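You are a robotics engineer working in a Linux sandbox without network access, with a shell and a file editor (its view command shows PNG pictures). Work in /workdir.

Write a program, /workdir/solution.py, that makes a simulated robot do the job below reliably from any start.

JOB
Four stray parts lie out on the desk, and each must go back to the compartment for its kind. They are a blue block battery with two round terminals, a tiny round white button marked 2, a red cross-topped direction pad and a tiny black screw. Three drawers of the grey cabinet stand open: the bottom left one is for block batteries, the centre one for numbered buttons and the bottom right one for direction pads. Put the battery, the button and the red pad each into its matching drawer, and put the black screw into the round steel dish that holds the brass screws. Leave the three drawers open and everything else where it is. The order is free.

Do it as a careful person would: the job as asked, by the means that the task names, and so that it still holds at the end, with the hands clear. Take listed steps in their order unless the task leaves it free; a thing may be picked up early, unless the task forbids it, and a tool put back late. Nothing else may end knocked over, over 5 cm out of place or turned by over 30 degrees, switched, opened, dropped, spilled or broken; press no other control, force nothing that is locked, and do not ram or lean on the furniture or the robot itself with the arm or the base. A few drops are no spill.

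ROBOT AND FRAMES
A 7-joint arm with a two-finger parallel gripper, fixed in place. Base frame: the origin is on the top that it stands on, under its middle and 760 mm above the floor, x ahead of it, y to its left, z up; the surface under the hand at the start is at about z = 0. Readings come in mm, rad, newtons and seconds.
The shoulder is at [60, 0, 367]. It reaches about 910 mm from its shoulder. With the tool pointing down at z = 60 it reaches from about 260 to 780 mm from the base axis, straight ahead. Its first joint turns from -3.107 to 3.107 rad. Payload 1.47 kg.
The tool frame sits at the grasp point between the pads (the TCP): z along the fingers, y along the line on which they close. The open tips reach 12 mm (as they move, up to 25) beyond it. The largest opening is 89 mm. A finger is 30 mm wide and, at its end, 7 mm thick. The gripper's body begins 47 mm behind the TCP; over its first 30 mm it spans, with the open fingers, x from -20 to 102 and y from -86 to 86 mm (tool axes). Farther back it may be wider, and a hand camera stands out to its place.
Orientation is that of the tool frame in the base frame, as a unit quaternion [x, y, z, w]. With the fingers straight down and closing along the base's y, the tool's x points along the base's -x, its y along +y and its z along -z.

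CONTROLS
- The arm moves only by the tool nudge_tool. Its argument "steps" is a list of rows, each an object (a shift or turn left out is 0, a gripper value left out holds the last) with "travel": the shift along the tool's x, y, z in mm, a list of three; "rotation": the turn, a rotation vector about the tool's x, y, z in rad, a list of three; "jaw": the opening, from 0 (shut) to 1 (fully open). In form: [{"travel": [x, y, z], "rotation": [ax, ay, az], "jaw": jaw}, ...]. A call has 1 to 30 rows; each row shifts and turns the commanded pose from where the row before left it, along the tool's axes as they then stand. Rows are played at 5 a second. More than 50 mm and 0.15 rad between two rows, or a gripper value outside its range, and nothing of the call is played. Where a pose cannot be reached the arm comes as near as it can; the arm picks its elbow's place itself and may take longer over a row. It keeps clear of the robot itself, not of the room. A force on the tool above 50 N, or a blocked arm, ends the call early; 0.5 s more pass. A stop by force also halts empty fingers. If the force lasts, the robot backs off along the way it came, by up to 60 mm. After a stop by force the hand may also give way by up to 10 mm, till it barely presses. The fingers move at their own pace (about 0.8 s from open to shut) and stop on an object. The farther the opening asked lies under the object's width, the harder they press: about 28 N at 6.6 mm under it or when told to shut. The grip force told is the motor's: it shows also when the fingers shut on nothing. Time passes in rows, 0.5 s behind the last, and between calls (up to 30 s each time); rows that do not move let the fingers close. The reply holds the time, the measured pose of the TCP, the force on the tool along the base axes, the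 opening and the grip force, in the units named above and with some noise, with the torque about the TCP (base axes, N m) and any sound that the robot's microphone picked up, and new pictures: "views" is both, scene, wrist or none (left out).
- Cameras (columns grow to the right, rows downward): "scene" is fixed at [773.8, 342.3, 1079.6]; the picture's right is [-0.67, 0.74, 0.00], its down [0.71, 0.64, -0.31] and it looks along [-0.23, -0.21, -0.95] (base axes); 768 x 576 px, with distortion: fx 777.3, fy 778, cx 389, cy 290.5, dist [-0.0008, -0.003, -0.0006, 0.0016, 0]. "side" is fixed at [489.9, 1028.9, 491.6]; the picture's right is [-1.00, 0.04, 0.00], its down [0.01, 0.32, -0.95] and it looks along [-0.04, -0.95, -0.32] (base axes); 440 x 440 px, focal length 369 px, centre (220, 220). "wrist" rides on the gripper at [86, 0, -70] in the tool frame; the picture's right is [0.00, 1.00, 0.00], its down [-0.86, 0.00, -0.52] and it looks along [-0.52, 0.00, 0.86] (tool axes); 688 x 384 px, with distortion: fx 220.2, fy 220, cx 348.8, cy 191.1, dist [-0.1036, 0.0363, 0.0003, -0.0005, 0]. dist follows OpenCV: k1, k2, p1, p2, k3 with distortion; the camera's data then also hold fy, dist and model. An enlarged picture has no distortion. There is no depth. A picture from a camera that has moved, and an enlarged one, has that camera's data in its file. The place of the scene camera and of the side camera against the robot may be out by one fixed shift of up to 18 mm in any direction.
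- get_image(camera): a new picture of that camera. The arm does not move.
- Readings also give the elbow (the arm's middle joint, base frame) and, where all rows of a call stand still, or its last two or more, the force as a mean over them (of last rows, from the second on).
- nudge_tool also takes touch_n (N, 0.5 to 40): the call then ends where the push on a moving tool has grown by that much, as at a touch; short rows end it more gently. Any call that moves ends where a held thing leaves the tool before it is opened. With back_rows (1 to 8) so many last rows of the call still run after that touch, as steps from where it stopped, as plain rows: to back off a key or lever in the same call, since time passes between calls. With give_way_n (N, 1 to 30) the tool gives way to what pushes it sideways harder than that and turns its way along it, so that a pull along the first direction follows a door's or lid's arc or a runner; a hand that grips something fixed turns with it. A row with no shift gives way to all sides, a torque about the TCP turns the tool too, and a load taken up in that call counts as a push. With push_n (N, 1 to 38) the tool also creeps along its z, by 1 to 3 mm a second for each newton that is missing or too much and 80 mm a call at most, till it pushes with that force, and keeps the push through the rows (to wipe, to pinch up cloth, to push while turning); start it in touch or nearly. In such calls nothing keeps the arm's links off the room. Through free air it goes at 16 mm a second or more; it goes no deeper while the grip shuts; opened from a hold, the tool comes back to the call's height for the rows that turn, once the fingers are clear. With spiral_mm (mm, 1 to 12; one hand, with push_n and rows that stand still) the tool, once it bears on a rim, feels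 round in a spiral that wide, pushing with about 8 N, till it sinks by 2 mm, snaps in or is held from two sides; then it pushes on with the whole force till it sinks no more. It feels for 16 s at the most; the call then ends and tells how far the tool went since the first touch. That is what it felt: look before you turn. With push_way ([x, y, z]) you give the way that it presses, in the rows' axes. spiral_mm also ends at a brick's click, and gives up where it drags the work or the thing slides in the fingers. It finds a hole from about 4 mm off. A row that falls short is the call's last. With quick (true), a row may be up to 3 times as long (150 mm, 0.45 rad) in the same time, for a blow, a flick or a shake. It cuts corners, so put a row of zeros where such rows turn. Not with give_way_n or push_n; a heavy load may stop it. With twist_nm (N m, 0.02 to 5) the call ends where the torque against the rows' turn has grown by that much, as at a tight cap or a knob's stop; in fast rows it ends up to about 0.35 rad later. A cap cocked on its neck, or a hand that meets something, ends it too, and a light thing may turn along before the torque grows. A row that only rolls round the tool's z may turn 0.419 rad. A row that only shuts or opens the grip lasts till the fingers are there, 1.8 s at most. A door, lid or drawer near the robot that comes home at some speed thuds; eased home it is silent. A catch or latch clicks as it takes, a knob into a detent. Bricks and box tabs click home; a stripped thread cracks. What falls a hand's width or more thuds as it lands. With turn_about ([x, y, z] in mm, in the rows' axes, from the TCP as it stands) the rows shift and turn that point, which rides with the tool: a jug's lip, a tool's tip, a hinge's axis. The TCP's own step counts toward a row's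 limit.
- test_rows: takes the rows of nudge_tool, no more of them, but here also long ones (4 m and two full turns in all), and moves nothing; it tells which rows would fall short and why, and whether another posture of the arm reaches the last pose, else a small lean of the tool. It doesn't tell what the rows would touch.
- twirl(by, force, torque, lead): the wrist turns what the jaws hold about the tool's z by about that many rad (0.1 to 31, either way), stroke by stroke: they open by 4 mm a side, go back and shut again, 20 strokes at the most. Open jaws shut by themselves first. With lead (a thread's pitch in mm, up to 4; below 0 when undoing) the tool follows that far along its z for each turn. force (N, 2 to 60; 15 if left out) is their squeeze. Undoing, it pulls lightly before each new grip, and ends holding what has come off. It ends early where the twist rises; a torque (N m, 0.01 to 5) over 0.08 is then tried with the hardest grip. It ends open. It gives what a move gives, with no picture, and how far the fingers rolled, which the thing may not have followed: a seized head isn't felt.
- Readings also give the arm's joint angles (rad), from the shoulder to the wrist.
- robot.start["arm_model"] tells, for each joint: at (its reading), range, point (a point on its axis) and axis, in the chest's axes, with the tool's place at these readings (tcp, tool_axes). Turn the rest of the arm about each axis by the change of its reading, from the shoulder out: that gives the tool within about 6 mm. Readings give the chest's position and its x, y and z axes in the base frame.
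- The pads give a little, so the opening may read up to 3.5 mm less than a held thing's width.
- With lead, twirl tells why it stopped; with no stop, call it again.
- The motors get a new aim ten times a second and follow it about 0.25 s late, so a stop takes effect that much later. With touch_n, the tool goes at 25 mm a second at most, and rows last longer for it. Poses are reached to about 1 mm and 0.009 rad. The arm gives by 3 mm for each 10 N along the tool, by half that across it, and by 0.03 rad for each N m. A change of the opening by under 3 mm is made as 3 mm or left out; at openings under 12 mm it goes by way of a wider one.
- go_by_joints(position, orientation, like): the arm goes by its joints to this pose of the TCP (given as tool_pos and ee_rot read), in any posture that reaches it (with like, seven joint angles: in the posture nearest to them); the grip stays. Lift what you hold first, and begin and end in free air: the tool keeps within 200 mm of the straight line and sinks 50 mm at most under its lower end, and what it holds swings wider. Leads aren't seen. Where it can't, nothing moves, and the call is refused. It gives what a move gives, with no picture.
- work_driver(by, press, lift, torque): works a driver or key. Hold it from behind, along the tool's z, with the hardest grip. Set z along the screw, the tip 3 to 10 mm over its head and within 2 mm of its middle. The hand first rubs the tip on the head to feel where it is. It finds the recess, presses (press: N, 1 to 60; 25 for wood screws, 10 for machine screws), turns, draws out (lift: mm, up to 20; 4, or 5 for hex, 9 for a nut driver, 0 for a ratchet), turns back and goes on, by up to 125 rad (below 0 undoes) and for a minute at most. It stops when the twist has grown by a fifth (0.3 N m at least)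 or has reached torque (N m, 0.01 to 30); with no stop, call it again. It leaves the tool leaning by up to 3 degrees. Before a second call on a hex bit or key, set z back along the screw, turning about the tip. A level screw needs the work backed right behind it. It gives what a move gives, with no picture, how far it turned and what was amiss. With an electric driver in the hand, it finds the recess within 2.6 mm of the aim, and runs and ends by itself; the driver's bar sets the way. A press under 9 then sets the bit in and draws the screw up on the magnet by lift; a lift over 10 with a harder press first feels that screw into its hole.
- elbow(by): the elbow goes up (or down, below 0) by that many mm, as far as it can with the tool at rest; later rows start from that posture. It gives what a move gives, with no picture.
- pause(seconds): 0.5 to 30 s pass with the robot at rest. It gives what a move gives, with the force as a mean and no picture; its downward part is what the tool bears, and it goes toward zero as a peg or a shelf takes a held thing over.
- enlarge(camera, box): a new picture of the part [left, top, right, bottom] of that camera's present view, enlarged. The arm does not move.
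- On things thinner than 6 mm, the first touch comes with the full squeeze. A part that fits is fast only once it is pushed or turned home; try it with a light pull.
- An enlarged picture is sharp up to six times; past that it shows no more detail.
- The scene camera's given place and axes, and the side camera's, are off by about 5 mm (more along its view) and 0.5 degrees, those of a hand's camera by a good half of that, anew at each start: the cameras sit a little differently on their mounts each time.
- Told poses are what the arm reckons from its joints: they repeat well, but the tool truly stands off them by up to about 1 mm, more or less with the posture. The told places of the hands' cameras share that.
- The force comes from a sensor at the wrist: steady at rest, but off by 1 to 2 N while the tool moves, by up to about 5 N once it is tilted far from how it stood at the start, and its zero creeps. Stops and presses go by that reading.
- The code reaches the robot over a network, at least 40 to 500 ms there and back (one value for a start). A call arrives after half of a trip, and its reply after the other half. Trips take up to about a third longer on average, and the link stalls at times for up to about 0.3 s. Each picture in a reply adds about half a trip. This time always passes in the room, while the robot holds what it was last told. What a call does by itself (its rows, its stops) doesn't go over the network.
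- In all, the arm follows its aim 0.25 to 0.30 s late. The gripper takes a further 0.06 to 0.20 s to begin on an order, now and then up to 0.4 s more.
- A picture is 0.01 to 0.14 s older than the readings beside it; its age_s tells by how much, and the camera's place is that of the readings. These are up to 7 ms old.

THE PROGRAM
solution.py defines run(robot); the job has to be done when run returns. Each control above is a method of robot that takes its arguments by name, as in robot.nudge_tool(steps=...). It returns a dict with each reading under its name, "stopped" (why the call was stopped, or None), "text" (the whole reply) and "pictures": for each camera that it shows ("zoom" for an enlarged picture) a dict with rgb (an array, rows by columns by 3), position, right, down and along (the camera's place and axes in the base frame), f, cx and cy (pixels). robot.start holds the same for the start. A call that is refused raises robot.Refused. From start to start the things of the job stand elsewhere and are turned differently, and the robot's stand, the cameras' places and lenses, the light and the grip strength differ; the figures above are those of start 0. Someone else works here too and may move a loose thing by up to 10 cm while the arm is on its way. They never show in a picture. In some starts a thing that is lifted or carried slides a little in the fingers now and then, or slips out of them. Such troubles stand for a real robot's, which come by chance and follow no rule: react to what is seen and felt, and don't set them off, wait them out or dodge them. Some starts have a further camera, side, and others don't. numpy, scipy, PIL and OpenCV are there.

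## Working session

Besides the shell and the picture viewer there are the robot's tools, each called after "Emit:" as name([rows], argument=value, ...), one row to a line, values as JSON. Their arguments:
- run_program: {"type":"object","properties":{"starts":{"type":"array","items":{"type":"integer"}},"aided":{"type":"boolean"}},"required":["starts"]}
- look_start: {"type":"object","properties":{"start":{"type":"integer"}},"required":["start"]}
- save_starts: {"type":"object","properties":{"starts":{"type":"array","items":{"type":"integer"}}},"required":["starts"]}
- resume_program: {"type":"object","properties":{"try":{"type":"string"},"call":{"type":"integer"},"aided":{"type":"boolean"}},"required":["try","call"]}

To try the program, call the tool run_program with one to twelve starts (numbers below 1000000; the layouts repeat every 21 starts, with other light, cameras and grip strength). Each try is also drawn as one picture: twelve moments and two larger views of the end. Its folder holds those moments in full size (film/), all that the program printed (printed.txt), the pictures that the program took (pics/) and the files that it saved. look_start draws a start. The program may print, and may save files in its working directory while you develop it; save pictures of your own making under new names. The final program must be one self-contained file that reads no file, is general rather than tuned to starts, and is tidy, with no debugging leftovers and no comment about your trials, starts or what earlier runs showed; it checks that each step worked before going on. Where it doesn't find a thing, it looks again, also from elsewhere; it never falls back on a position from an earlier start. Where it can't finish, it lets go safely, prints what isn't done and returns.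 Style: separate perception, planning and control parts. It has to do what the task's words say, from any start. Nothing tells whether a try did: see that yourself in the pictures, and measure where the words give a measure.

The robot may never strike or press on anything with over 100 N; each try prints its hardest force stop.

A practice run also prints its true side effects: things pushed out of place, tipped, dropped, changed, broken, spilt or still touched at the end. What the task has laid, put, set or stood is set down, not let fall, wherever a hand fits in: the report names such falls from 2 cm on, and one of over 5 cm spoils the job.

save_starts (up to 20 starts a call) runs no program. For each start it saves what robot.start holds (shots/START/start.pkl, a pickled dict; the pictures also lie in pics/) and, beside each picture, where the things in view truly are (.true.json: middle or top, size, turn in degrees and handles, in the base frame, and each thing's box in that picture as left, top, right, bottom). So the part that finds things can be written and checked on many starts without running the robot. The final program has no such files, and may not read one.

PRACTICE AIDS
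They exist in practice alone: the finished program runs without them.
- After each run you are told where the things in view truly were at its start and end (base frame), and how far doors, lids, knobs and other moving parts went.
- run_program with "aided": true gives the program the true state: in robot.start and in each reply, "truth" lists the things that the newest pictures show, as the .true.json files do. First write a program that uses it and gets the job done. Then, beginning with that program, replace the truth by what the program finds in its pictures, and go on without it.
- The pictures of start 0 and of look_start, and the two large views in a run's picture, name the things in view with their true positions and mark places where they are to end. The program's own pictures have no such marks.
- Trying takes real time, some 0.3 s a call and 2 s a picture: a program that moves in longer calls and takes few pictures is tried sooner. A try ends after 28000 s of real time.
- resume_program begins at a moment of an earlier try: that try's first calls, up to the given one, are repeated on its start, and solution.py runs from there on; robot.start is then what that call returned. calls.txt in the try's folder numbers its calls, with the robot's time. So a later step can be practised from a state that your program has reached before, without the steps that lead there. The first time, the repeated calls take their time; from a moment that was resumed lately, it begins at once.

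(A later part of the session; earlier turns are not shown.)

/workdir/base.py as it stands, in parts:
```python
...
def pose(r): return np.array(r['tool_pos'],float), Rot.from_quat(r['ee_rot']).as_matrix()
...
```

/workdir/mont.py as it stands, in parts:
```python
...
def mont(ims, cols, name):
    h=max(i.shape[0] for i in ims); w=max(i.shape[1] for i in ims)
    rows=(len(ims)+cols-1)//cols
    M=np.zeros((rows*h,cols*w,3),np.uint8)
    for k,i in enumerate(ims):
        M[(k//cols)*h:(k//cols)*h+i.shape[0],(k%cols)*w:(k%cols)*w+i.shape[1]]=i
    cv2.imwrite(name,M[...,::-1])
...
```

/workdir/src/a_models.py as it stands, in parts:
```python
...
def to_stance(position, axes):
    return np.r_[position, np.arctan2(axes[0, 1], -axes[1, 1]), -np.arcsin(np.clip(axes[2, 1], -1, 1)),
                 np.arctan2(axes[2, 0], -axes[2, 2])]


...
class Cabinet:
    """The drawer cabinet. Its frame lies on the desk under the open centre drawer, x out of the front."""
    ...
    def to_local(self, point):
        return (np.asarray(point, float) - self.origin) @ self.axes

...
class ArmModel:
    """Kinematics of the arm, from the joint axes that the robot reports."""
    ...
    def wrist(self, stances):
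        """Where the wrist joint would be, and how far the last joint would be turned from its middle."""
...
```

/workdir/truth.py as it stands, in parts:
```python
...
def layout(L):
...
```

```bash
cd /workdir; cat src/b_perception.py
```

```text
# ======================================================================================================
# Perception
# ======================================================================================================

class View:
    """A picture with its camera. For the hand's camera, `tool` is the TCP, its axes and the opening."""

    def __init__(self, picture, tool=None, mount_error=np.zeros(3)):
        self.rgb = picture["rgb"]
        self.axes = np.array([picture["right"], picture["down"], picture["along"]], float).T
        self.told_position = np.array(picture["position"], float)
        self.focal = np.array([picture["f"], picture.get("fy") or picture["f"]], float)
        self.centre = np.array([picture["cx"], picture["cy"]], float)
        self.distortion = picture.get("dist")
        self.tool = tool
        self.mount_error = mount_error

    @property
    def position(self):
        return self.told_position + (0.0 if self.tool is None else self.tool[1] @ self.mount_error)

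    @property
    def size(self):
        return np.array(self.rgb.shape[1::-1])

    def project(self, points):
        """Pixels of points; those behind or far beside the camera come out far outside the picture."""
        local = (np.asarray(points, float) - self.position) @ self.axes
        flat = local[..., :2] / np.maximum(local[..., 2:], 1e-3)
        square = np.minimum((flat ** 2).sum(-1, keepdims=True), 9.0)
        if self.distortion is not None:
            flat = flat * (1 + self.distortion[0] * square + self.distortion[1] * square ** 2)
        return np.where(local[..., 2:] > 1.0, np.clip(flat * self.focal + self.centre, -1e4, 1e4), -1e4)

    def on_level(self, pixels, height):
        """Where the rays of pixels of an undistorted picture meet a level plane."""
        flat = (np.asarray(pixels, float) - self.centre) / self.focal
        rays = np.concatenate([flat, np.ones_like(flat[..., :1])], axis=-1) @ self.axes.T
        return self.position + rays * (height - self.position[2]) / np.minimum(rays[..., 2:], -1e-3)

    def mm_per_pixel(self, points):
        return (np.asarray(points) - self.position) @ self.axes[:, 2] / self.focal[0]

    def sample(self, image, points, border=0.0):
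        """Values of an image of this view at a grid of points."""
        pixels = self.project(points).astype(np.float32)
        return cv2.remap(image, pixels[..., 0], pixels[..., 1], cv2.INTER_LINEAR, borderValue=(border,) * 3)

    def logs(self, blur=0.8):
        """Logarithms of the three colours: their differences depend little on the amount of light."""
        return np.log(cv2.GaussianBlur(self.rgb.astype(np.float32), (0, 0), blur) + 10)

    def outline(self, corner_sets):
        """Mask of the pixels that convex bodies cover."""
        mask = np.zeros(self.rgb.shape[:2], np.uint8)
        for corners in corner_sets:
            ahead = corners[(corners - self.position) @ self.axes[:, 2] > 5]
            if len(ahead) >= 3:
                cv2.fillConvexPoly(mask, cv2.convexHull((self.project(ahead) * 8).astype(np.int32)), 1, shift=3)
        return mask > 0

    def hand_mask(self):
        if self.tool is None:
            return np.zeros(self.rgb.shape[:2], bool)
        tcp, axes, opening = self.tool
        boxes = hand_boxes(opening)[:13] + np.array([[-2.0], [2.0]])
        return self.outline(box_corners(boxes) @ axes.T + tcp)

    def sees(self, points, cabinet=None, hollow=None):
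        """Which points lie in the picture and are hidden neither by the hand nor by the cabinet."""
        pixels = self.project(points).round().astype(int)
        seen = ((pixels >= 2) & (pixels < self.size - 2)).all(-1)
        pixels = np.clip(pixels, 0, self.size - 1)
        seen &= ~self.hand_mask()[pixels[..., 1], pixels[..., 0]]
        if cabinet is not None:
            seen &= ~sight_blocked(cabinet.to_local(self.position), cabinet.to_local(points),
                                   cabinet.boxes(hollow) + np.array([[0.8], [-0.8]]))
        return seen


def sight_blocked(eyes, points, boxes):
    """Whether the lines from eyes to points pass through any of the axis-aligned boxes."""
    inverse = 1 / np.where(np.abs(points - eyes) < 1e-6, 1e-6, points - eyes)
    blocked = np.zeros(inverse.shape[:-1], bool)
    for low, high in boxes:
        first, second = (low - eyes) * inverse, (high - eyes) * inverse
        enter, leave = np.minimum(first, second).max(-1), np.maximum(first, second).min(-1)
        blocked |= (enter < leave) & (enter < 1) & (leave > 0)
    return blocked


class Raster:
    """A square grid on a level plane; rows run along y and columns along x."""

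    def __init__(self, centre, half_width, cell):
        self.cell = cell
        self.count = int(2 * half_width / cell) + 1
        self.corner = np.asarray(centre, float)[:2] - half_width

    def points(self, height):
        x, y = np.meshgrid(*(start + self.cell * np.arange(self.count) for start in self.corner))
        return np.stack([x, y, np.full_like(x, height)], axis=-1)

    def index(self, points):
        cells = np.clip(((points[..., :2] - self.corner) / self.cell + 0.5).astype(int), 0, self.count - 1)
        return cells[..., 1], cells[..., 0]


def disc(radius):
    size = 2 * max(int(round(radius)), 0) + 1
    return cv2.getStructuringElement(cv2.MORPH_ELLIPSE, (size, size))


def morph(mask, operation, radius):
    return cv2.morphologyEx(mask.astype(np.uint8), operation, disc(radius)) > 0


def local_background(logs, pixels):
    """Median of a log image over windows about `pixels` wide."""
    shrink = max(pixels / 31, 1.0)
    small = cv2.resize(logs, None, fx=1 / shrink, fy=1 / shrink, interpolation=cv2.INTER_AREA)
    coded = np.clip((small - 2.2) * 72 + 0.5, 0, 255).astype(np.uint8)
    median = cv2.medianBlur(coded, int(pixels / shrink) | 1).astype(np.float32) / 72 + 2.2
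    return cv2.resize(median, logs.shape[1::-1], interpolation=cv2.INTER_LINEAR)


def sample_lines(lines, spacing):
    """Points along line segments, with their directions."""
    points, directions = [], []
    for start, end in np.array(lines, float):
        count = max(int(np.linalg.norm(end - start) / spacing), 3)
        points.append(np.linspace(start, end, count))
        directions.append(np.tile(unit(end - start), (count, 1)))
    return np.concatenate(points), np.concatenate(directions)


def fit_edges(views, model, start, spread, reaches, visible):
    """Move a model's edges onto the edges of pictures.

    model(view, parameters) gives points on its edges and their directions, visible(view, points,
    parameters) tells which of them to use, and `reaches` are the distances searched in successive
    rounds. Returns the parameters and the share of the visible points that found an edge.
    """
    start = np.array(start, float)
    parameters, images = start, [view.logs() for view in views]
    for reach in reaches:
        matches, tried = [], 0
        for view, image in zip(views, images):
            points, directions = model(view, parameters)
            used = np.flatnonzero(visible(view, points, parameters))
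            pixels, scale = view.project(points[used]), view.mm_per_pixel(points[used])
            normals = unit(view.project(points[used] + directions[used]) - pixels)[:, ::-1] * [-1, 1]
            offsets = np.linspace(-1, 1, 41) * np.maximum(reach / scale, 2.0)[:, None]
            sides = [pixels[:, None] + (offsets + side)[..., None] * normals[:, None] for side in (-0.8, 0.8)]
            before, after = ([map_coordinates(image[..., c], [s[..., 1], s[..., 0]], order=1, mode="nearest")
                              for c in range(3)] for s in sides)
            step = np.linalg.norm(np.array(after) - before, axis=0)
            best = (step * np.exp(-0.7 * np.linspace(-1, 1, 41) ** 2)).argmax(1)
            rows = np.arange(len(used))
            found = (step[rows, best] > 0.08) & (best > 1) & (best < 39)
            targets = pixels + offsets[rows, best, None] * normals
            matches.append((view, used[found], targets[found], normals[found] * scale[found, None]))
            tried += len(used)

        def misses(values):
            return np.concatenate([((view.project(model(view, values)[0][used]) - targets) * normals).sum(1)
                                   for view, used, targets, normals in matches])

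        parameters = least_squares(lambda values: np.r_[misses(values), (values - start) / spread], parameters,
                                   loss="cauchy", f_scale=reach / 4, x_scale=spread).x
    return parameters, (np.abs(misses(parameters)) < 0.5 * reaches[-1]).sum() / max(tried, 30)


def measure_mount_error(views):
    """Offset of the hand's camera from its told place, in tool axes, from the outline of the fingers."""
    def model(view, error):
        tcp, axes, opening = view.tool
        half, tip, lines = opening / 2, fingertip(opening), []
        for side in (-1, 1):
            lines += [[(x, side * (half + y), tip + z) for x, y, z in line] for line in FINGER_OUTLINE]
        points, directions = sample_lines(lines, 1.5)
        return (points - error + view.mount_error) @ axes.T + tcp, directions @ axes.T

    def visible(view, points, _):
        return ((view.project(points) > 8) & (view.project(points) < view.size - 8)).all(-1)

    def darkness(error):
        """Contrast between a fringe just outside the outline and one just inside it."""
        total = 0.0
        for view, image in zip(views, images):
            points, directions = model(view, error)
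            pixels = view.project(points)
            normals = unit(view.project(points + directions) - pixels)[:, ::-1] * [-1, 1]
            normals *= np.repeat([-1, 1], len(points) // 2)[:, None] * 0.8 / view.mm_per_pixel(points)[:, None]
            outer, inner = (map_coordinates(image, (pixels + side * normals).T[::-1], order=1, mode="nearest")
                            for side in (1, -1))
            total += np.clip(outer - inner, -0.6, 0.6).sum()
        return total

    images = [view.logs(2.0).mean(-1) for view in views]
    coarse = max((np.array(error) for error in product(np.arange(-6, 6.1, 1.5), repeat=3)), key=darkness)
    return fit_edges(views, model, coarse, np.full(3, 3.0), (1.5, 1.0, 0.7), visible)


def guess_cabinet(views, around=np.zeros(3), half_width=1000.0, cell=4.0, yaws=np.radians(np.arange(0, 360, 3))):
    """The cabinet pose that best explains the yellow drawer labels, and how many labels support it."""
    raster, probe = Raster(around, half_width, cell), Cabinet(np.zeros(3), 0.0)
    rows = []
    for row in range(3):
        grid, evidence = raster.points(LABEL_HEIGHT + row * ROW_PITCH), 0.0
        for view in views:
            red, green, blue = np.moveaxis(view.logs(), -1, 0)
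            yellow = view.sample(green - blue - np.abs(red - green), grid)
            yellow = cv2.GaussianBlur(yellow, (0, 0), 4.0 / cell)
            yellow = cv2.morphologyEx(yellow, cv2.MORPH_TOPHAT, np.ones((int(70 / cell),) * 2, np.uint8))
            evidence = np.maximum(evidence, np.tanh(np.maximum(yellow - 0.03, 0) / 0.12))
        rows.append(evidence)
    best = (-np.inf, None)
    for yaw in yaws:
        score = 0.0
        for drawer in product((-1, 0, 1), (0, 1, 2)):
            for aside, weight in ((-17, 0.5), (17, 0.5), (-48, -0.4), (48, -0.4)):
                shift = yaw_matrix(yaw)[:2, :2] @ [probe.front(drawer), drawer[0] * DRAWER_PITCH + aside]
                score = score + weight * np.roll(rows[drawer[1]], -np.round(shift / cell).astype(int), (1, 0))
        origins = raster.points(0.0)
        score[origins @ heading(yaw) > -150] = -np.inf
        peak = np.unravel_index(score.argmax(), score.shape)
        best = max(best, (score[peak], Cabinet(origins[peak], yaw)), key=lambda item: item[0])
    return best[1], best[0]


def drawer_lines(cabinet, drawer):
    y, z, front = drawer[0] * DRAWER_PITCH, drawer[1] * ROW_PITCH, cabinet.front(drawer)
    lines = [[(front, y - 45, z + height), (front, y + 45, z + height)] for height in (DRAWER_BOTTOM, DRAWER_RIM)]
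    for edge in (y - DRAWER_HALF, y + DRAWER_HALF):
        lines.append([(front - 1.5, edge, z + DRAWER_BOTTOM + 5), (front - 1.5, edge, z + DRAWER_RIM - 5)])
        lines.append([(max(front - 100, CABINET_FRONT + 2), edge, z + DRAWER_RIM), (front - 7, edge, z + DRAWER_RIM)])
    lip = front + HANDLE_DEPTH
    return lines + [[(lip, y - 28, z + HANDLE_HEIGHT), (lip, y + 28, z + HANDLE_HEIGHT)]]


def fit_cabinet(views, guess, reaches=(6.0, 4.0, 2.5, 2.0)):
    """Refine a cabinet pose on the edges of its open drawers; also gives the share of edges found."""
    points, directions = sample_lines(sum((drawer_lines(guess, d) for d in DRAWER_OF.values()), []), 5.0)

    def posed(values):
        return replace(guess, origin=np.r_[values[:2], 0.0], yaw=values[2])

    def model(_, values):
        return posed(values).to_base(points), directions @ posed(values).axes.T

    values, share = fit_edges(views, model, np.r_[guess.origin[:2], guess.yaw], np.array([10, 10, 0.06]), reaches,
                              lambda view, edge, values: view.sees(edge, posed(values)))
    return posed(values), share


def measure_wood(views, cabinet):
    """The desk's colour as log(red / green) and log(green / blue), from the area before the cabinet."""
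    grid = Raster(cabinet.to_base([280, 80, 0]), 160, 8.0).points(0.0)
    logs = np.concatenate([view.sample(view.logs(), grid)[view.sees(grid)] for view in views])
    return -np.median(np.diff(logs, axis=1), axis=0)


def wood_mask(view, wood):
    """Pixels with the desk's hue, be they shaded or paled by a sheen."""
    logs = view.logs(1.2)
    tint = -np.diff(logs, axis=-1) - wood
    paler, off_hue = -tint.sum(-1), tint[..., 0] - tint[..., 1]
    light = logs.mean(-1)
    return (paler < 0.22) & (paler > -0.35) & (np.abs(off_hue) < 0.14) & (light > np.median(light) - 1.3)


def part_mask(view, kind, wood, scale):
    """Pixels with the colour of a kind of part; `scale` is mm per pixel."""
    logs = view.logs(max(0.6, 0.25 / scale))
    if kind == "battery":
        mask = (logs[..., 2] - logs[..., 0] + wood.sum() > 0.8) & (logs[..., 2] - logs[..., 1] + wood[1] > 0.4)
    elif kind == "pad":
        mask = logs[..., 0] - logs[..., 1] - wood[0] > 0.45
    else:
        contrast = logs - local_background(logs, (45 if kind == "button" else 22) / scale)
        if kind == "button":
            mask = (contrast[..., 2] - contrast[..., 0] > 0.14) & (contrast[..., 2] > 0.03)
        else:
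            mask = contrast.mean(-1) < np.interp(scale, (0.3, 1.0), (-0.7, -0.35))
        mask = morph(mask, cv2.MORPH_CLOSE, (1.5 if kind == "button" else 0.7) / scale)
    return mask & ~view.hand_mask()


def blobs(mask, smallest, largest):
    """Connected regions of a mask within a range of pixel counts, as (pixels, mask of the region)."""
    count, labels, stats, _ = cv2.connectedComponentsWithStats(mask.astype(np.uint8))
    for label in range(1, count):
        if smallest <= stats[label, cv2.CC_STAT_AREA] <= largest:
            region = labels == label
            yield np.argwhere(region)[:, ::-1], region


def likeness(measured, low, high):
    """1 within a range, falling off outside of it."""
    return float(np.exp(-(np.log(max(measured, 1e-3) / np.clip(measured, low, high)) / 0.25) ** 2))


def measure_small_part(view, kind, pixels, region, is_wood):
    size = PART_SIZE[kind]
    spots = view.on_level(pixels, size[2] / 2)
    centre, scale = spots.mean(0), float(view.mm_per_pixel(spots.mean(0)))
    variances, directions = np.linalg.eigh(np.cov(spots[:, :2].T) + np.eye(2) * scale ** 2 / 12)
    width, length = np.sqrt(16 * variances)
    widths, lengths = {"button": ((9, 14), (9, 19)), "pad": ((19, 28), (22, 33)),
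                       "screw": ((2.2, 4.5 + scale), (6.5 - 2 * scale, 10 + scale))}[kind]
    ring = morph(region, cv2.MORPH_DILATE, 7 / scale) & ~morph(region, cv2.MORPH_DILATE, 3 / scale) & ~view.hand_mask()
    lies_free = np.interp(is_wood[ring].mean() if ring.any() else 0.0, (0.2, 0.7), (0, 1))
    quality = likeness(width, *widths) * likeness(length, *lengths) * lies_free
    return Part(kind, centre, np.arctan2(directions[1, 1], directions[0, 1]), size, quality)


def measure_battery(view, pixels, region, cabinet):
    """Fit the block, standing or lying, to a blue region; the quality is how well the outlines agree."""
    spot = view.on_level(pixels.mean(0), 15.0)
    scale = float(view.mm_per_pixel(spot))
    step = max(int(0.6 / scale), 1)
    low = np.maximum(pixels.min(0) - int(25 / scale), 0)
    high = np.minimum(pixels.max(0) + int(25 / scale), view.size)
    grid = np.mgrid[low[1]:high[1]:step, low[0]:high[0]:step]
    blue = region[grid[0], grid[1]]
    visible = blue | view.sees(view.on_level(np.moveaxis(grid[::-1], 0, -1), 15.0), cabinet)
    solid = morph(blue, cv2.MORPH_CLOSE, 5 / (scale * step))

    def block(values, size):
        return Part("battery", np.r_[values[:2], size[2] / 2], values[2] / 15, size)

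    def covered(part):
        mask = np.zeros(blue.shape, np.uint8)
        corners = (view.project(part.corners()) - low) / step
        return (cv2.fillConvexPoly(mask, cv2.convexHull((corners * 16).astype(np.int32)), 1, shift=4) > 0) & visible

    def mismatch(values, size):
        mask = covered(block(values, size))
        return 1 - (mask & solid).sum() / max((mask | solid).sum(), 1)

    length, width, height = PART_SIZE["battery"]
    fits = []
    for size in ((length, width, height), (height, length, width), (height, width, length)):
        x, y, _ = view.on_level(pixels.mean(0), size[2] / 2)
        starts = sorted((np.array([x, y, 15 * yaw]) for yaw in np.arange(0, np.pi, np.pi / 12)),
                        key=lambda values: mismatch(values, size))
        for start in starts[:3]:
            options = {"initial_simplex": start + 2.5 * np.eye(4, 3), "xatol": 0.2, "fatol": 0.003}
            fit = minimize(mismatch, start, (size,), method="Nelder-Mead", options=options)
            fits.append((fit.fun, block(fit.x, size)))
    error, part = min(fits, key=lambda fit: fit[0])
    blue_share = blue[covered(part)].mean() if covered(part).any() else 0.0
    return replace(part, quality=float(np.interp(error, (0.17, 0.4), (1, 0)) * np.interp(blue_share, (0.5, 0.68), (0, 1))))


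def find_parts(view, kind, wood, cabinet, near=None):
    """Things on the desk that may be a part of this kind, the likeliest first."""
    aim = view.on_level(view.size / 2, 0.0) if near is None else near
    scale = float(view.mm_per_pixel(aim))
    smallest, largest = {"battery": (200, 3000), "button": (35, 330), "pad": (200, 1000), "screw": (4, 70)}[kind]
    is_wood, parts = wood_mask(view, wood), []
    for pixels, region in blobs(part_mask(view, kind, wood, scale), smallest / scale ** 2, largest / scale ** 2):
        spot = view.on_level(pixels.mean(0), PART_SIZE[kind][2] / 3)
        cut_off = (pixels.min(0) < 1).any() or (pixels.max(0) > view.size - 2).any()
        if cut_off or np.linalg.norm(spot[:2]) > 1000 or not view.sees(spot, cabinet):
            continue
        if kind == "battery":
            parts.append(measure_battery(view, pixels, region, cabinet))
        else:
            parts.append(measure_small_part(view, kind, pixels, region, is_wood))
    return sorted((part for part in parts if part.quality > 0.1), key=lambda part: -part.quality)


def guess_dishes(view, wood, cabinet):
    """Places where a colourless disc of the dish's size lies on the desk, as (quality, centre)."""
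    raster = Raster(view.on_level(view.size / 2, 0.0), 500, 2.5)
    grid = raster.points(DISH_RIM)
    seen = view.sees(grid, cabinet) & ~sight_blocked(view.position, grid, STAND[:1] + np.array([[4.0], [-4.0]]))
    tint = -np.diff(view.logs(1.2), axis=-1) - wood
    steel = (tint.sum(-1) < -0.17) & (tint.sum(-1) > -0.6) & (tint[..., 0] > -0.38)
    is_steel = view.sample(steel.astype(np.float32), grid)
    is_wood = view.sample(wood_mask(view, wood).astype(np.float32), grid)
    distance = np.hypot(*np.mgrid[-30:31, -30:31]) * raster.cell

    def share(values, kernel):
        def total(image):
            return cv2.filter2D(image.astype(np.float32), -1, kernel.astype(np.float32))
        return total(values * seen) / np.maximum(total(seen), 0.45 * kernel.sum())

    score = share(is_steel, distance < DISH_RADIUS) * share(is_wood, (distance > DISH_RADIUS + 3) & (distance < 68))
    peaks = (score > 0.3) & (score == cv2.dilate(score, disc(20)))
    return sorted(zip(score[peaks], grid[peaks]), key=lambda item: -item[0])


def fit_dish(view, guess):
    """Centre of the dish's rim near a guess, or None where no such rim shows."""
    angles = np.linspace(0, 2 * np.pi, 90, endpoint=False)

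    def model(_, values):
        return np.r_[values, DISH_RIM] + DISH_RADIUS * heading(angles), heading(angles + np.pi / 2)

    centre, share = fit_edges([view], model, guess[:2], np.full(2, 20.0), (12.0, 8.0, 4.0, 2.5),
                              lambda seen_by, points, _: seen_by.sees(points))
    return np.r_[centre, DISH_RIM] if share > 0.6 else None


def floor_things(view, raster, height, usable):
    """Mask of what lies on a plain floor: whatever differs from its surroundings in light or colour."""
    logs = view.sample(view.logs(1.0), raster.points(height), border=3.0)
    _, nearest = cv2.distanceTransformWithLabels((~usable).astype(np.uint8), cv2.DIST_L2, 3,
                                                 labelType=cv2.DIST_LABEL_PIXEL)
    filled = logs[usable][nearest - 1] if usable.any() else logs
    contrast = filled - local_background(filled, 45 / raster.cell)
    tint = np.diff(filled, axis=-1)
    coloured = np.linalg.norm(tint - np.median(tint[usable], axis=0), axis=-1) > 0.25
    things = ((np.abs(contrast.mean(-1)) > 0.2) | coloured) & usable
    return morph(morph(things, cv2.MORPH_CLOSE, 2 / raster.cell), cv2.MORPH_OPEN, 1 / raster.cell)


class Clutter:
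    """Loose things as a height map, stored as the distance to the outline at each of a few heights."""

    def __init__(self, raster, layers):
        self.raster, self.layers = raster, []
        for top, mask in layers:
            outside, inside = (cv2.distanceTransform(side.astype(np.uint8), cv2.DIST_L2, 3) for side in (~mask, mask))
            self.layers.append((top, np.clip(outside - inside, -200, 200) * raster.cell))

    def gap(self, points):
        cells = self.raster.index(points)
        return np.min([np.maximum(distance[cells], points[..., 2] - top) for top, distance in self.layers], axis=0)


class DeskMap:
    """Which patches of the desk are bare, as last seen."""

    def __init__(self, cabinet, wood):
        self.raster, self.wood = Raster(np.zeros(3), 950, 2.5), wood
        self.grid = self.raster.points(0.0)
        self.covered = np.zeros(self.grid.shape[:2], bool)
        self.steepness = np.zeros(self.grid.shape[:2])
        self.cabinet = cabinet

    def add(self, view):
        """Take in a view wherever it looks down about as steeply as the views before it, or more so."""
        steepness = unit(view.position - self.grid)[..., 2]
        pixels = view.project(self.grid)
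        fresh = ((pixels > 0) & (pixels < view.size)).all(-1) & (steepness > np.maximum(self.steepness - 0.1, 0.7))
        points = self.grid[fresh]
        fresh[fresh] = view.sees(points, self.cabinet) & ~sight_blocked(view.position, points, STAND)
        bare = view.sample(wood_mask(view, self.wood).astype(np.float32), self.grid) > 0.5
        self.covered[fresh], self.steepness[fresh] = ~bare[fresh], steepness[fresh]

    def clutter(self, without=None):
        """The map as obstacles, apart from one part; the wider a thing is, the taller it is taken to be."""
        covered = morph(self.covered, cv2.MORPH_OPEN, 1)
        if without is not None:
            reach = np.hypot(*without.size[:2]) / 2 + 4 + without.size[2] / 5
            covered &= np.linalg.norm(self.grid[..., :2] - without.centre[:2], axis=-1) > reach
        layers = [(14.0, covered)]
        for top, radius in ((30.0, 20.0), (60.0, 45.0)):
            layers.append((top, morph(covered, cv2.MORPH_OPEN, radius / self.raster.cell)))
        return Clutter(self.raster, layers)
```

```bash
cd /workdir; cat base.py; echo ------; cat expl.py; echo ------; cat truth.py; echo -----; cat t2.py; cat mont.py
```

```text
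import numpy as np, cv2, pickle, time
from scipy.spatial.transform import Rotation as Rot
def pose(r): return np.array(r['tool_pos'],float), Rot.from_quat(r['ee_rot']).as_matrix()
def rows_to(p0,R0,p1,R1,jaw=None,step=45,turn=0.14):
    rv=Rot.from_matrix(R0.T@R1).as_rotvec()
    n=max(1,int(np.ceil(max(np.linalg.norm(p1-p0)/step,np.linalg.norm(rv)/turn))))
    rows=[];R=R0
    for k in range(n):
        row={'travel':(R.T@(p1-p0)/n).tolist(),'rotation':(rv/n).tolist()}
        if jaw is not None: row['jaw']=jaw
        rows.append(row); R=R@Rot.from_rotvec(rv/n).as_matrix()
    return rows
def down(az,tilt=0):
    x=np.array([np.cos(az),np.sin(az),0]); z=np.array([0,0,-1.]); y=np.cross(z,x)
    return np.c_[x,y,z]@Rot.from_rotvec([0,tilt,0]).as_matrix()
class Arm:
    def __init__(s,robot): s.r=robot; s.last=robot.start
    def go(s,p,R,jaw=None,**k):
        rows=rows_to(*pose(s.last),np.array(p,float),R,jaw)
        while rows:
            s.last=s.r.nudge_tool(steps=rows[:30],**(k if len(rows)<=30 else {})); rows=rows[30:]
            if s.last['stopped']: print('stopped',s.last['stopped']); break
        print('go',np.round(p,1),'->',s.last['tool_pos'],s.last['clock'],s.last['force'],s.last['width'],s.last['joint angles'])
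        return s.last
def proj(c,P):
    d=np.atleast_2d(P)-c['position']; z=d@c['along']; x=d@c['right']/z; y=d@c['down']/z
    if 'dist' in c and c['dist'] is not None:
        k1,k2,p1,p2,k3=c['dist']; r=x*x+y*y; g=1+k1*r+k2*r*r+k3*r**3
        x,y=x*g+2*p1*x*y+p2*(r+2*x*x), y*g+p1*(r+2*y*y)+2*p2*x*y
    return np.c_[c['cx']+c['f']*x,c['cy']+c.get('fy',c['f'])*y]
------
exec(open('src/a_models.py').read())
import pickle,truth,time,sys
np.set_printoptions(suppress=True,precision=1,linewidth=200)
def box_gap(positions, axes, own, others):
    n=len(positions)
    own_axes=axes.transpose(0,2,1)
    cross=np.cross(own_axes[:,:,None],np.eye(3)[None,None]).reshape(n,9,3)
    D=unit(np.concatenate([np.broadcast_to(np.eye(3),(n,3,3)),own_axes,cross+1e-6],1))
    Dl=D@axes
    c1=((D@positions[:,:,None])+Dl@own.mean(1).T).astype(np.float32); r1=(np.abs(Dl)@(own[:,1]-own[:,0]).T/2).astype(np.float32)
    c2=(D@others.mean(1).T).astype(np.float32); r2=(np.abs(D)@(others[:,1]-others[:,0]).T/2).astype(np.float32)
    g=np.abs(c1[...,None]-c2[:,:,None])-r1[...,None]-r2[:,:,None]
    return g.max(1).min((1,2))
def evolve(cost,lo,hi,n=4000,seeds=30,kids=16,gens=25):
    rng=np.random.default_rng(0);lo=np.array(lo,float);hi=np.array(hi,float)
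    X=rng.uniform(lo,hi,(n,len(lo)));c=cost(X);k=np.argsort(c)[:seeds];X,c=X[k],c[k]
    for s in np.geomspace(.12,.008,gens):
        K=np.clip(X[:,None]+s*(hi-lo)*rng.normal(size=(seeds,kids,len(lo))),lo,hi);ck=cost(K.reshape(-1,len(lo))).reshape(seeds,kids)
        b=ck.argmin(1);r=np.arange(seeds);m=ck[r,b]<c;X[m]=K[r,b][m];c[m]=ck[r,b][m]
    k=np.argsort(c);return X[k],c[k]
arm=ArmModel(pickle.load(open('shots/0/start.pkl','rb')));print(arm.span,arm.wrist_back,arm.wrist_aside)
for L in (0,1,2,4,11,12,17):
    d,o,u,v=truth.layout(L);cab=Cabinet(np.r_[o,0],np.arctan2(u[1],u[0]))
    W=np.concatenate([cab.boxes((-1,0)),[box((31,49),(-151,-125),(12,60))]])
    for mode in('upright','free'):
      for w,l in((17.5,26),(26,17.5)):
        H=hand_boxes(w+7);tip=fingertip(w)
        def ev(X):
            # X: bx,by,drop,az,roll,dtilt,g
            g=X[:,6];st=np.c_[np.zeros((len(X),3)),X[:,3],X[:,4],g+X[:,5]];R=attitude(st)
            Rb=attitude(np.c_[np.zeros((len(X),3)),X[:,3],X[:,4],X[:,5]])
            half=np.array([l/2,w/2,22.5]);low=np.abs(Rb[:,2])@half
            C=np.c_[X[:,:2],12+low+X[:,2]]
            st[:,:3]=C-Rb[:,:,2]*13-R[:,:,2]*(tip-9)
            gap=np.minimum(box_gap(st[:,:3],R,H,W),box_gap(C,Rb,np.array([[-half,half]]),W))
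            sb=st.copy();sb[:,:3]=cab.to_base(st[:,:3]);sb[:,3]+=cab.yaw
            lean=np.degrees(np.arccos(-Rb[:,2,2]))
            return gap,arm.strain(sb),lean
        def cost(X):
            gap,s,lean=ev(X);return 3*np.maximum(6-gap,0)+2*s+X[:,2]*.5+lean*.05+abs(X[:,6])
        r=.1 if mode=='upright' else .9
        t=time.time();X,c=evolve(cost,[-35,-160,0,-np.pi,-r,-r,-1],[65,-70,45,np.pi,r,r,1]);gap,s,lean=ev(X[:1]);x=X[0]
        print(L,mode,w,'pos',x[:2],'drop %.0f'%x[2],'az,roll,dtilt,g',np.degrees(x[3:]).round(),'gap',gap,'strain',s,'lean',lean,'%.1fs'%(time.time()-t))
------
import pickle, json, numpy as np, glob
def things(i):
    out=[]
    for f in glob.glob(f'shots/{i}/pics/*.true.json'):
        out+=json.load(open(f))['things']
    return out
def layout(L):
    th=[]
    for i in (L,L+21,L+42):
        th+=things(i)
    d={}
    for t in th:
        p=t.get('centre',t.get('top'))
        if t['name']=='block battery' and p[2]>30: continue
        if t['name']=='face button' and p[2]>30: continue
        d.setdefault(t['name'],t)
    for n,off in (('middle middle',0),('bottom left',116),('bottom right',-116)):
        t=d.get(n+' spares cabinet drawer inside')
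        if t:
            a=np.radians(t['yaw']-90); u=np.array([np.cos(a),np.sin(a)]); v=np.array([u[1],-u[0]])
            o=np.array(t['top'][:2])-off*v
            return d,o,u,v
    return d,None,None,None
if __name__=='__main__':
    for L in range(21):
        d,o,u,v=layout(L)
        if o is None: print(L,None); continue
        f=lambda p: (int((np.array(p[:2])-o)@u),int((np.array(p[:2])-o)@v))
        print(L,'o',o.round(),'u',u.round(2),'base',f([0,0]),*[(n[-6:],f(d[n]['centre']),int(d[n]['yaw']-np.degrees(np.arctan2(u[1],u[0])))%180) for n in ('block battery','face button','red direction pad','screw dish') if n in d])
    al={}
    for L in range(21):
        d,o,u,v=layout(L)
        if o is None: continue
        for n,t in d.items():
            p=t.get('centre',t.get('top'))
            al.setdefault(n,[]).append((int((np.array(p[:2])-o)@u),int((np.array(p[:2])-o)@v),p[2],t.get('size')))
    for n,l in al.items():
        a=np.array([x[:2] for x in l]); print(n,len(l),a.min(0),a.max(0),l[0][2],l[0][3])
-----
for f in('a_models','b_perception'): exec(open(f'src/{f}.py').read())
import pickle,truth,time
from base import pose
from mont import mont
np.set_printoptions(suppress=True,precision=2,linewidth=200)
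S=pickle.load(open('runs/004_start0/S.pkl','rb'));d=np.load('mount0.npy')
# finger outline offsets under the multi-view calibration of start 0
r=S['fing'];p,R=r['pose'];c=dict(r['pictures']['zoom']);dR=Rotation.from_rotvec(R@d[3:]/1000).as_matrix()
for k in('right','down','along'): c[k]=dR@c[k]
v=View(c,(p,R,r['w']),d[:3]);im=v.logs().mean(-1);tip=fingertip(r['w']);print(tip)
for line in FINGER_OUTLINE:
  out=[]
  for side in(-1,1):
    P,D=sample_lines([[(x,side*(r['w']/2+y),tip+z) for x,y,z in line]],1);P=P@R.T+p;q=v.project(P);N=unit(v.project(P+D@R.T)-q)[:,::-1]*[-1,1]*side
    s=np.arange(-12,12,.1);Q=q[:,None]+s[None,:,None]*N[:,None];pr=map_coordinates(np.exp(im),[Q[...,1],Q[...,0]],order=1);g=np.gradient(cv2.GaussianBlur(pr,(15,1),4),axis=1)
    o=s[np.abs(g).argmax(1)]*v.mm_per_pixel(P);out.append((np.median(o[:len(o)//2]).round(2),np.median(o[len(o)//2:]).round(2),np.sign(g[len(g)//2,np.abs(g[len(g)//2]).argmax()])))
  print(line,np.array(out).tolist())
t=time.time();print(measure_mount_error([View(r['pictures']['zoom'],(p,R,r['w']))]),d,time.time()-t)
for i in range(0,40):
    s=pickle.load(open(f'shots/{i}/start.pkl','rb'));dd,o,u,_=truth.layout(i%21);t=time.time();out=[]
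    for cams in(('scene','side','wrist'),('scene','wrist')):
        cab,sc=guess_cabinet([View(s['pictures'][k]) for k in cams],cell=6.0);out+=['%.1f err %.0f %.0f'%(sc,np.linalg.norm(cab.origin[:2]-o),np.degrees(wrap(cab.yaw-np.arctan2(u[1],u[0]))))]
    print(i,out,'%.1fs'%(time.time()-t))
import pickle, sys, numpy as np, cv2
def mont(ims, cols, name):
    h=max(i.shape[0] for i in ims); w=max(i.shape[1] for i in ims)
    rows=(len(ims)+cols-1)//cols
    M=np.zeros((rows*h,cols*w,3),np.uint8)
    for k,i in enumerate(ims):
        M[(k//cols)*h:(k//cols)*h+i.shape[0],(k%cols)*w:(k%cols)*w+i.shape[1]]=i
    cv2.imwrite(name,M[...,::-1])
if __name__=='__main__':
    cam=sys.argv[1]; ims=[]
    for i in sys.argv[3:]:
        s=pickle.load(open(f'shots/{i}/start.pkl','rb'))
        im=s['pictures'][cam]['rgb'].copy()
        cv2.putText(im,i,(5,25),0,0.9,(255,255,0),2); ims.append(im)
    mont(ims,int(sys.argv[2]),'v/m.png')
```

View /workdir/start0/pics/000_scene.png

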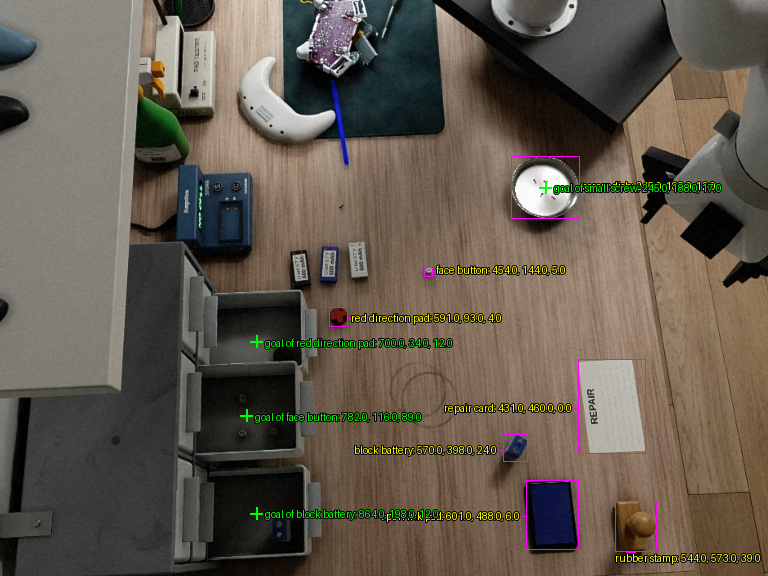

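```bash
cd /workdir; cat > t3.py <<'EOF'
import pickle,numpy as np
from mont import mont
S=pickle.load(open('runs/004_start0/S.pkl','rb'))
print(list(S.keys()))
ims=[S[k]['pictures']['zoom']['rgb'] for k in ('fing','front','top','bat','dish','topM')]
mont(ims,2,'v/m.png')
for k in S: 
    if 'pose' in S[k]: print(k,S[k]['pose'][0],S[k]['w'],S[k]['pictures']['zoom']['f'])
EOF
python3 t3.py; python3 truth.py | head -21
```

```text
['w0', 'g0', 'w1', 'g1', 'w2', 'g2', 'bat', 'fing', 'but', 'pad', 'dish', 'plate', 'f', 'front', 't', 'top', 'topL', 'topM', 'topR']
g0 [489.3 450.2 331. ] 26.5 1177.1
g1 [490.2 449.1 329.5] 26.5 1177.1
g2 [490.2 451.  329.1] 53.3 1177.1
bat [584.8 384.9 131.3] 88.7 737.5
fing [584.8 384.9 131.3] 88.7 446.9
but [505.6 122.7 129.3] 88.7 1233.2
pad [505.6 122.7 129.3] 88.7 1274.3
dish [364.8 165.6 199.8] 88.7 509.0
plate [364.8 165.6 199.8] 88.7 205.3
front [675.8 220.7 170.1] 88.7 324.2
top [711.3 186.2 249.6] 88.7 266.1
topL [711.3 186.2 249.6] 88.7 716.8
topM [711.3 186.2 249.6] 88.7 515.8
topR [711.3 186.2 249.6] 88.7 714.6
0 o [782. 116.] u [-0.71  0.71] base (470, -634) ('attery', (349, 49), 56) ('button', (251, -212), 106) ('on pad', (118, -151), 19) ('w dish', (430, -328), 170)
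1 o [747.  80.] u [-0.71  0.71] base (471, -584) ('attery', (337, 142), 92) ('button', (323, -130), 99) ('on pad', (193, -171), 54) ('w dish', (449, -339), 22)
2 o [712. 116.] u [-0.71  0.71] base (421, -585) ('attery', (255, -32), 78) ('button', (318, -150), 75) ('on pad', (222, -125), 17) ('w dish', (285, -268), 47)
3 o [712. 116.] u [-0.71  0.71] base (421, -585) ('attery', (337, 52), 79) ('button', (266, -45), 105) ('on pad', (210, -219), 176) ('w dish', (436, -333), 92)
4 o [747. 151.] u [-0.71  0.71] base (421, -634) ('attery', (210, 159), 159) ('button', (288, -86), 86) ('on pad', (131, -156), 1) ('w dish', (482, -352), 70)
5 o [782. 116.] u [-0.71  0.71] base (470, -634) ('attery', (222, 86), 165) ('button', (205, -40), 18) ('on pad', (144, -118), 15) ('w dish', (453, -257), 26)
6 o [782. 116.] u [-0.71  0.71] base (470, -634) ('attery', (263, -38), 96) ('button', (333, -119), 18) ('on pad', (195, -168), 85) ('w dish', (289, -220), 12)
7 o [712. 116.] u [-0.71  0.71] base (421, -585) ('attery', (183, 131), 26) ('button', (278, -190), 104) ('on pad', (189, -115), 135) ('w dish', (400, -293), 144)
8 o [747.  80.] u [-0.71  0.71] base (471, -584) ('attery', (292, 52), 36) ('button', (321, -108), 34) ('on pad', (210, -148), 174) ('w dish', (287, -242), 176)
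9 o [747.  80.] u [-0.71  0.71] base (471, -584) ('attery', (296, 37), 31) ('button', (322, -90), 59) ('on pad', (186, -147), 0) ('w dish', (280, -280), 88)
10 o [712. 116.] u [-0.71  0.71] base (421, -585) ('attery', (202, 96), 27) ('button', (335, -85), 44) ('on pad', (205, -165), 50) ('w dish', (419, -183), 84)
11 o [ 151. -747.] u [0.71 0.71] base (421, -634) ('attery', (266, -193), 145) ('button', (249, -156), 164) ('on pad', (223, -240), 31) ('w dish', (478, -430), 89)
12 o [471. 285.] u [-1. -0.] base (471, -284) ('attery', (330, 166), 115) ('button', (232, -167), 62) ('on pad', (178, -117), 39) ('w dish', (410, -534), 91)
13 o [712.  45.] u [-0.71  0.71] base (471, -535) ('attery', (52, -14), 46) ('button', (232, -65), 35) ('on pad', (198, -200), 53) ('w dish', (302, -278), 42)
14 o [747.  80.] u [-0.71  0.71] base (471, -584) ('attery', (79, -33), 58) ('button', (318, -198), 71) ('on pad', (212, -145), 27) ('w dish', (444, -361), 117)
15 o [747.  80.] u [-0.71  0.71] base (471, -584) ('attery', (316, -131), 147) ('button', (357, -135), 146) ('on pad', (184, -146), 156) ('w dish', (299, -334), 172)
16 o [472. 285.] u [-1. -0.] base (472, -284) ('attery', (213, 170), 55) ('button', (269, -180), 22) ('on pad', (218, -169), 170) ('w dish', (358, -517), 165)
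17 o [ 585. -472.] u [0. 1.] base (471, -585) ('attery', (299, 135), 175) ('button', (278, -57), 83) ('on pad', (201, -249), 27) ('w dish', (352, -373), 20)
18 o [712.  45.] u [-0.71  0.71] base (471, -535) ('attery', (-3, -36), 151) ('button', (232, -68), 1) ('on pad', (189, -166), 84) ('w dish', (404, -207), 169)
19 o [712.  45.] u [-0.71  0.71] base (471, -535) ('attery', (321, 77), 156) ('button', (348, -171), 88) ('on pad', (176, -164), 123) ('w dish', (349, -287), 113)
20 o [747. 151.] u [-0.71  0.71] base (421, -634) ('attery', (333, -53), 136) ('button', (270, -231), 129) ('on pad', (210, -178), 88) ('w dish', (364, -379), 53)
```

View /workdir/v/m.png

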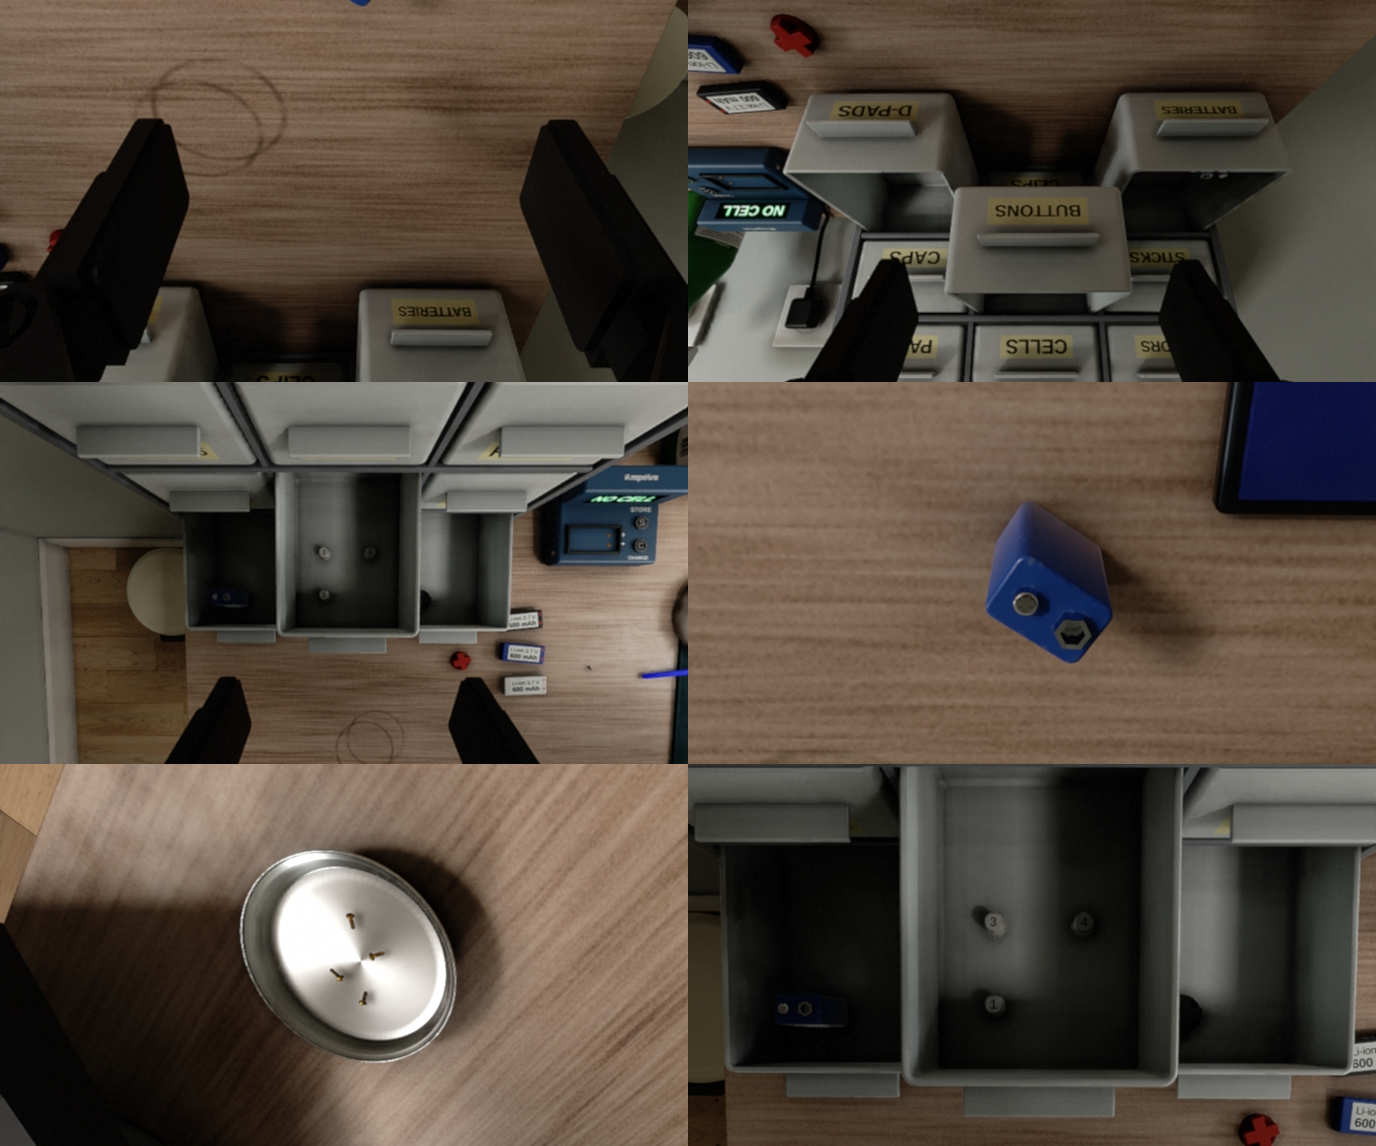

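```bash
cd /workdir; cat > t3.py <<'EOF'
for f in('a_models','b_perception'): exec(open(f'src/{f}.py').read())
import pickle,truth
from base import pose
np.set_printoptions(suppress=True,precision=2,linewidth=200)
for i in list(range(0,21))+[21,22,33]:
    s=pickle.load(open(f'shots/{i}/start.pkl','rb'));d,o,u,v=truth.layout(i%21);cab=Cabinet(np.r_[o,0],np.arctan2(u[1],u[0]))
    st=to_stance(*pose(s));a=ArmModel(s)
    print(i,st[:3].round(),st[3:],cab.to_local(st[:3]).round(),np.array(s['joint angles']),'tw %.2f'%a.wrist(st)[1],list(s['pictures'])[-1])
print(a.span,a.wrist_back,a.wrist_aside,a.limits,a.shoulder)
print({k:v for k,v in s['pictures']['wrist'].items() if k!='rgb'})
EOF
python3 t3.py; cat runs/007_start0/calls.txt | head -20; ls runs/007_start0
```

```text
0 [370. 386. 376.] [ 3.14 -0.   -0.  ] [482. 100. 376.] [ 0.77  0.06  0.13  1.83 -0.01  1.25 -2.24] tw 2.25 side
1 [379.  12. 394.] [ 3.14 -0.   -0.  ] [212. 308. 394.] [ 1.32 -1.   -0.82  2.29 -0.67  1.64 -2.4 ] tw 3.10 side
2 [ 410. -104.  379.] [ 3.14 -0.    0.  ] [ 58. 369. 379.] [-0.71 -0.41  0.36  2.27  0.15  1.27  2.72] tw 2.85 side
3 [470. 224. 460.] [-3.14  0.    0.  ] [247.  95. 460.] [ 0.42 -0.03  0.08  1.69  0.    1.48 -2.64] tw 2.64 side
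4 [398.  96. 403.] [ 3.14 -0.    0.  ] [208. 286. 403.] [ 1.12 -0.58 -0.66  2.23 -0.35  1.4  -2.53] tw 2.86 side
5 [384.  76. 383.] [-3.14  0.    0.  ] [253. 310. 383.] [ 1.2  -0.72 -0.73  2.32 -0.46  1.42 -2.46] tw 2.91 side
6 [357. 294. 420.] [ 3.14 -0.    0.  ] [426. 175. 420.] [ 0.65 -0.21  0.12  1.99  0.03  1.36 -2.38] tw 2.36 side
7 [356. 246. 399.] [-3.14  0.01 -0.  ] [344. 160. 399.] [ 0.78 -0.32 -0.07  2.16 -0.03  1.3  -2.42] tw 2.45 side
8 [358. 300. 390.] [ 3.14 -0.    0.  ] [430. 119. 390.] [ 0.74 -0.19  0.04  2.06  0.01  1.27 -2.36] tw 2.35 side
9 [373. 120. 414.] [ 3.14 -0.    0.  ] [293. 237. 414.] [ 1.23 -0.65 -0.64  2.24 -0.37  1.46 -2.4 ] tw 2.78 side
10 [222. 363. 388.] [ 3.14 -0.    0.  ] [522. 172. 388.] [ 1.02 -0.28  0.11  2.15  0.03  1.26 -2.02] tw 1.99 side
11 [ 269. -280.  363.] [ 3.14 -0.    0.  ] [413. 247. 363.] [-1.03 -0.43  0.09  2.35  0.04  1.22  2.18] tw 2.21 side
12 [361. 290. 447.] [ 3.14 -0.    0.  ] [110.  -5. 447.] [ 0.62 -0.21  0.13  1.92  0.03  1.43 -2.4 ] tw 2.37 side
13 [360. 353. 422.] [ 3.14 -0.    0.  ] [466.  31. 422.] [ 0.78 -0.06  0.09  1.83  0.01  1.36 -2.28] tw 2.28 side
14 [391.  10. 404.] [3.14 0.   0.  ] [202. 301. 404.] [ 1.44 -1.04 -0.86  2.22 -0.72  1.72 -2.35] tw 3.11 side
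15 [386. 296. 418.] [ 3.14 -0.    0.  ] [407. 102. 418.] [ 0.62 -0.13  0.1   1.92  0.01  1.35 -2.42] tw 2.41 side
16 [249. 470. 428.] [ 3.14 -0.    0.  ] [ 223. -185.  428.] [ 1.08  0.09  0.12  1.64 -0.01  1.41 -1.94] tw 1.95 side
17 [ 309. -222.  461.] [ 3.14 -0.    0.  ] [250. 276. 461.] [-0.73 -0.48  0.    2.11  0.    1.51  2.41] tw 2.41 side
18 [468. 258. 413.] [ 3.14 -0.    0.  ] [323.  22. 413.] [ 0.45  0.01  0.12  1.78  0.    1.35 -2.58] tw 2.58 side
19 [480. -97. 393.] [ 3.14 -0.    0.  ] [ 64. 265. 393.] [-0.97 -0.21  0.68  2.02  0.14  1.29  2.8 ] tw 2.91 side
20 [353. 370. 406.] [ 3.14 -0.    0.  ] [434. 123. 406.] [ 0.8  -0.02  0.1   1.84  0.    1.32 -2.24] tw 2.24 side
21 [ 349. -176.  449.] [ 3.14 -0.    0.  ] [ 99. 513. 449.] [-0.68 -0.47  0.1   2.13  0.04  1.48  2.55] tw 2.59 side
22 [376. 379. 379.] [ 3.14 -0.    0.  ] [474.  51. 379.] [ 0.75  0.05  0.13  1.83 -0.01  1.26 -2.26] tw 2.27 side
33 [216. 388. 380.] [ 3.14 -0.    0.  ] [ 256. -103.  380.] [ 1.05 -0.2   0.12  2.1   0.03  1.24 -1.98] tw 1.95 side
648.7751612111991 246.7209875511117 76.05034057651679 [[-3.05 -2.02 -3.05 -0.05 -3.05 -1.66 -3.05]
 [ 3.05  2.06  3.05  3.16  3.05  3.11  3.05]] [ 60.1   0.  367.1]
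{'position': array([130.3, 388.1, 450.8]), 'right': array([0., 1., 0.]), 'down': array([ 0.86, -0.  ,  0.52]), 'along': array([ 0.52,  0.  , -0.86]), 'f': 220.2, 'cx': 348.8, 'cy': 191.1, 'fy': 220.0, 'dist': array([-0.1 ,  0.04,  0.  , -0.  ,  0.  ]), 'model': 'radial', 'age_s': 0.048}
1 4.2 s go_by_joints
2 5.8 s nudge_tool
3 6.0 s enlarge
4 8.3 s nudge_tool
5 9.4 s nudge_tool
6 11.5 s nudge_tool
7 12.9 s nudge_tool
8 14.4 s nudge_tool
9 14.7 s enlarge
10 16.3 s nudge_tool
11 18.7 s nudge_tool
12 20.3 s nudge_tool
13 21.8 s nudge_tool
14 22.0 s enlarge
15 23.1 s nudge_tool
16 24.1 s nudge_tool
17 26.2 s nudge_tool
18 27.8 s nudge_tool
19 29.3 s nudge_tool
20 29.5 s enlarge
S.pkl
calls.txt
film
film.png
pics
printed.txt
solution.py
```

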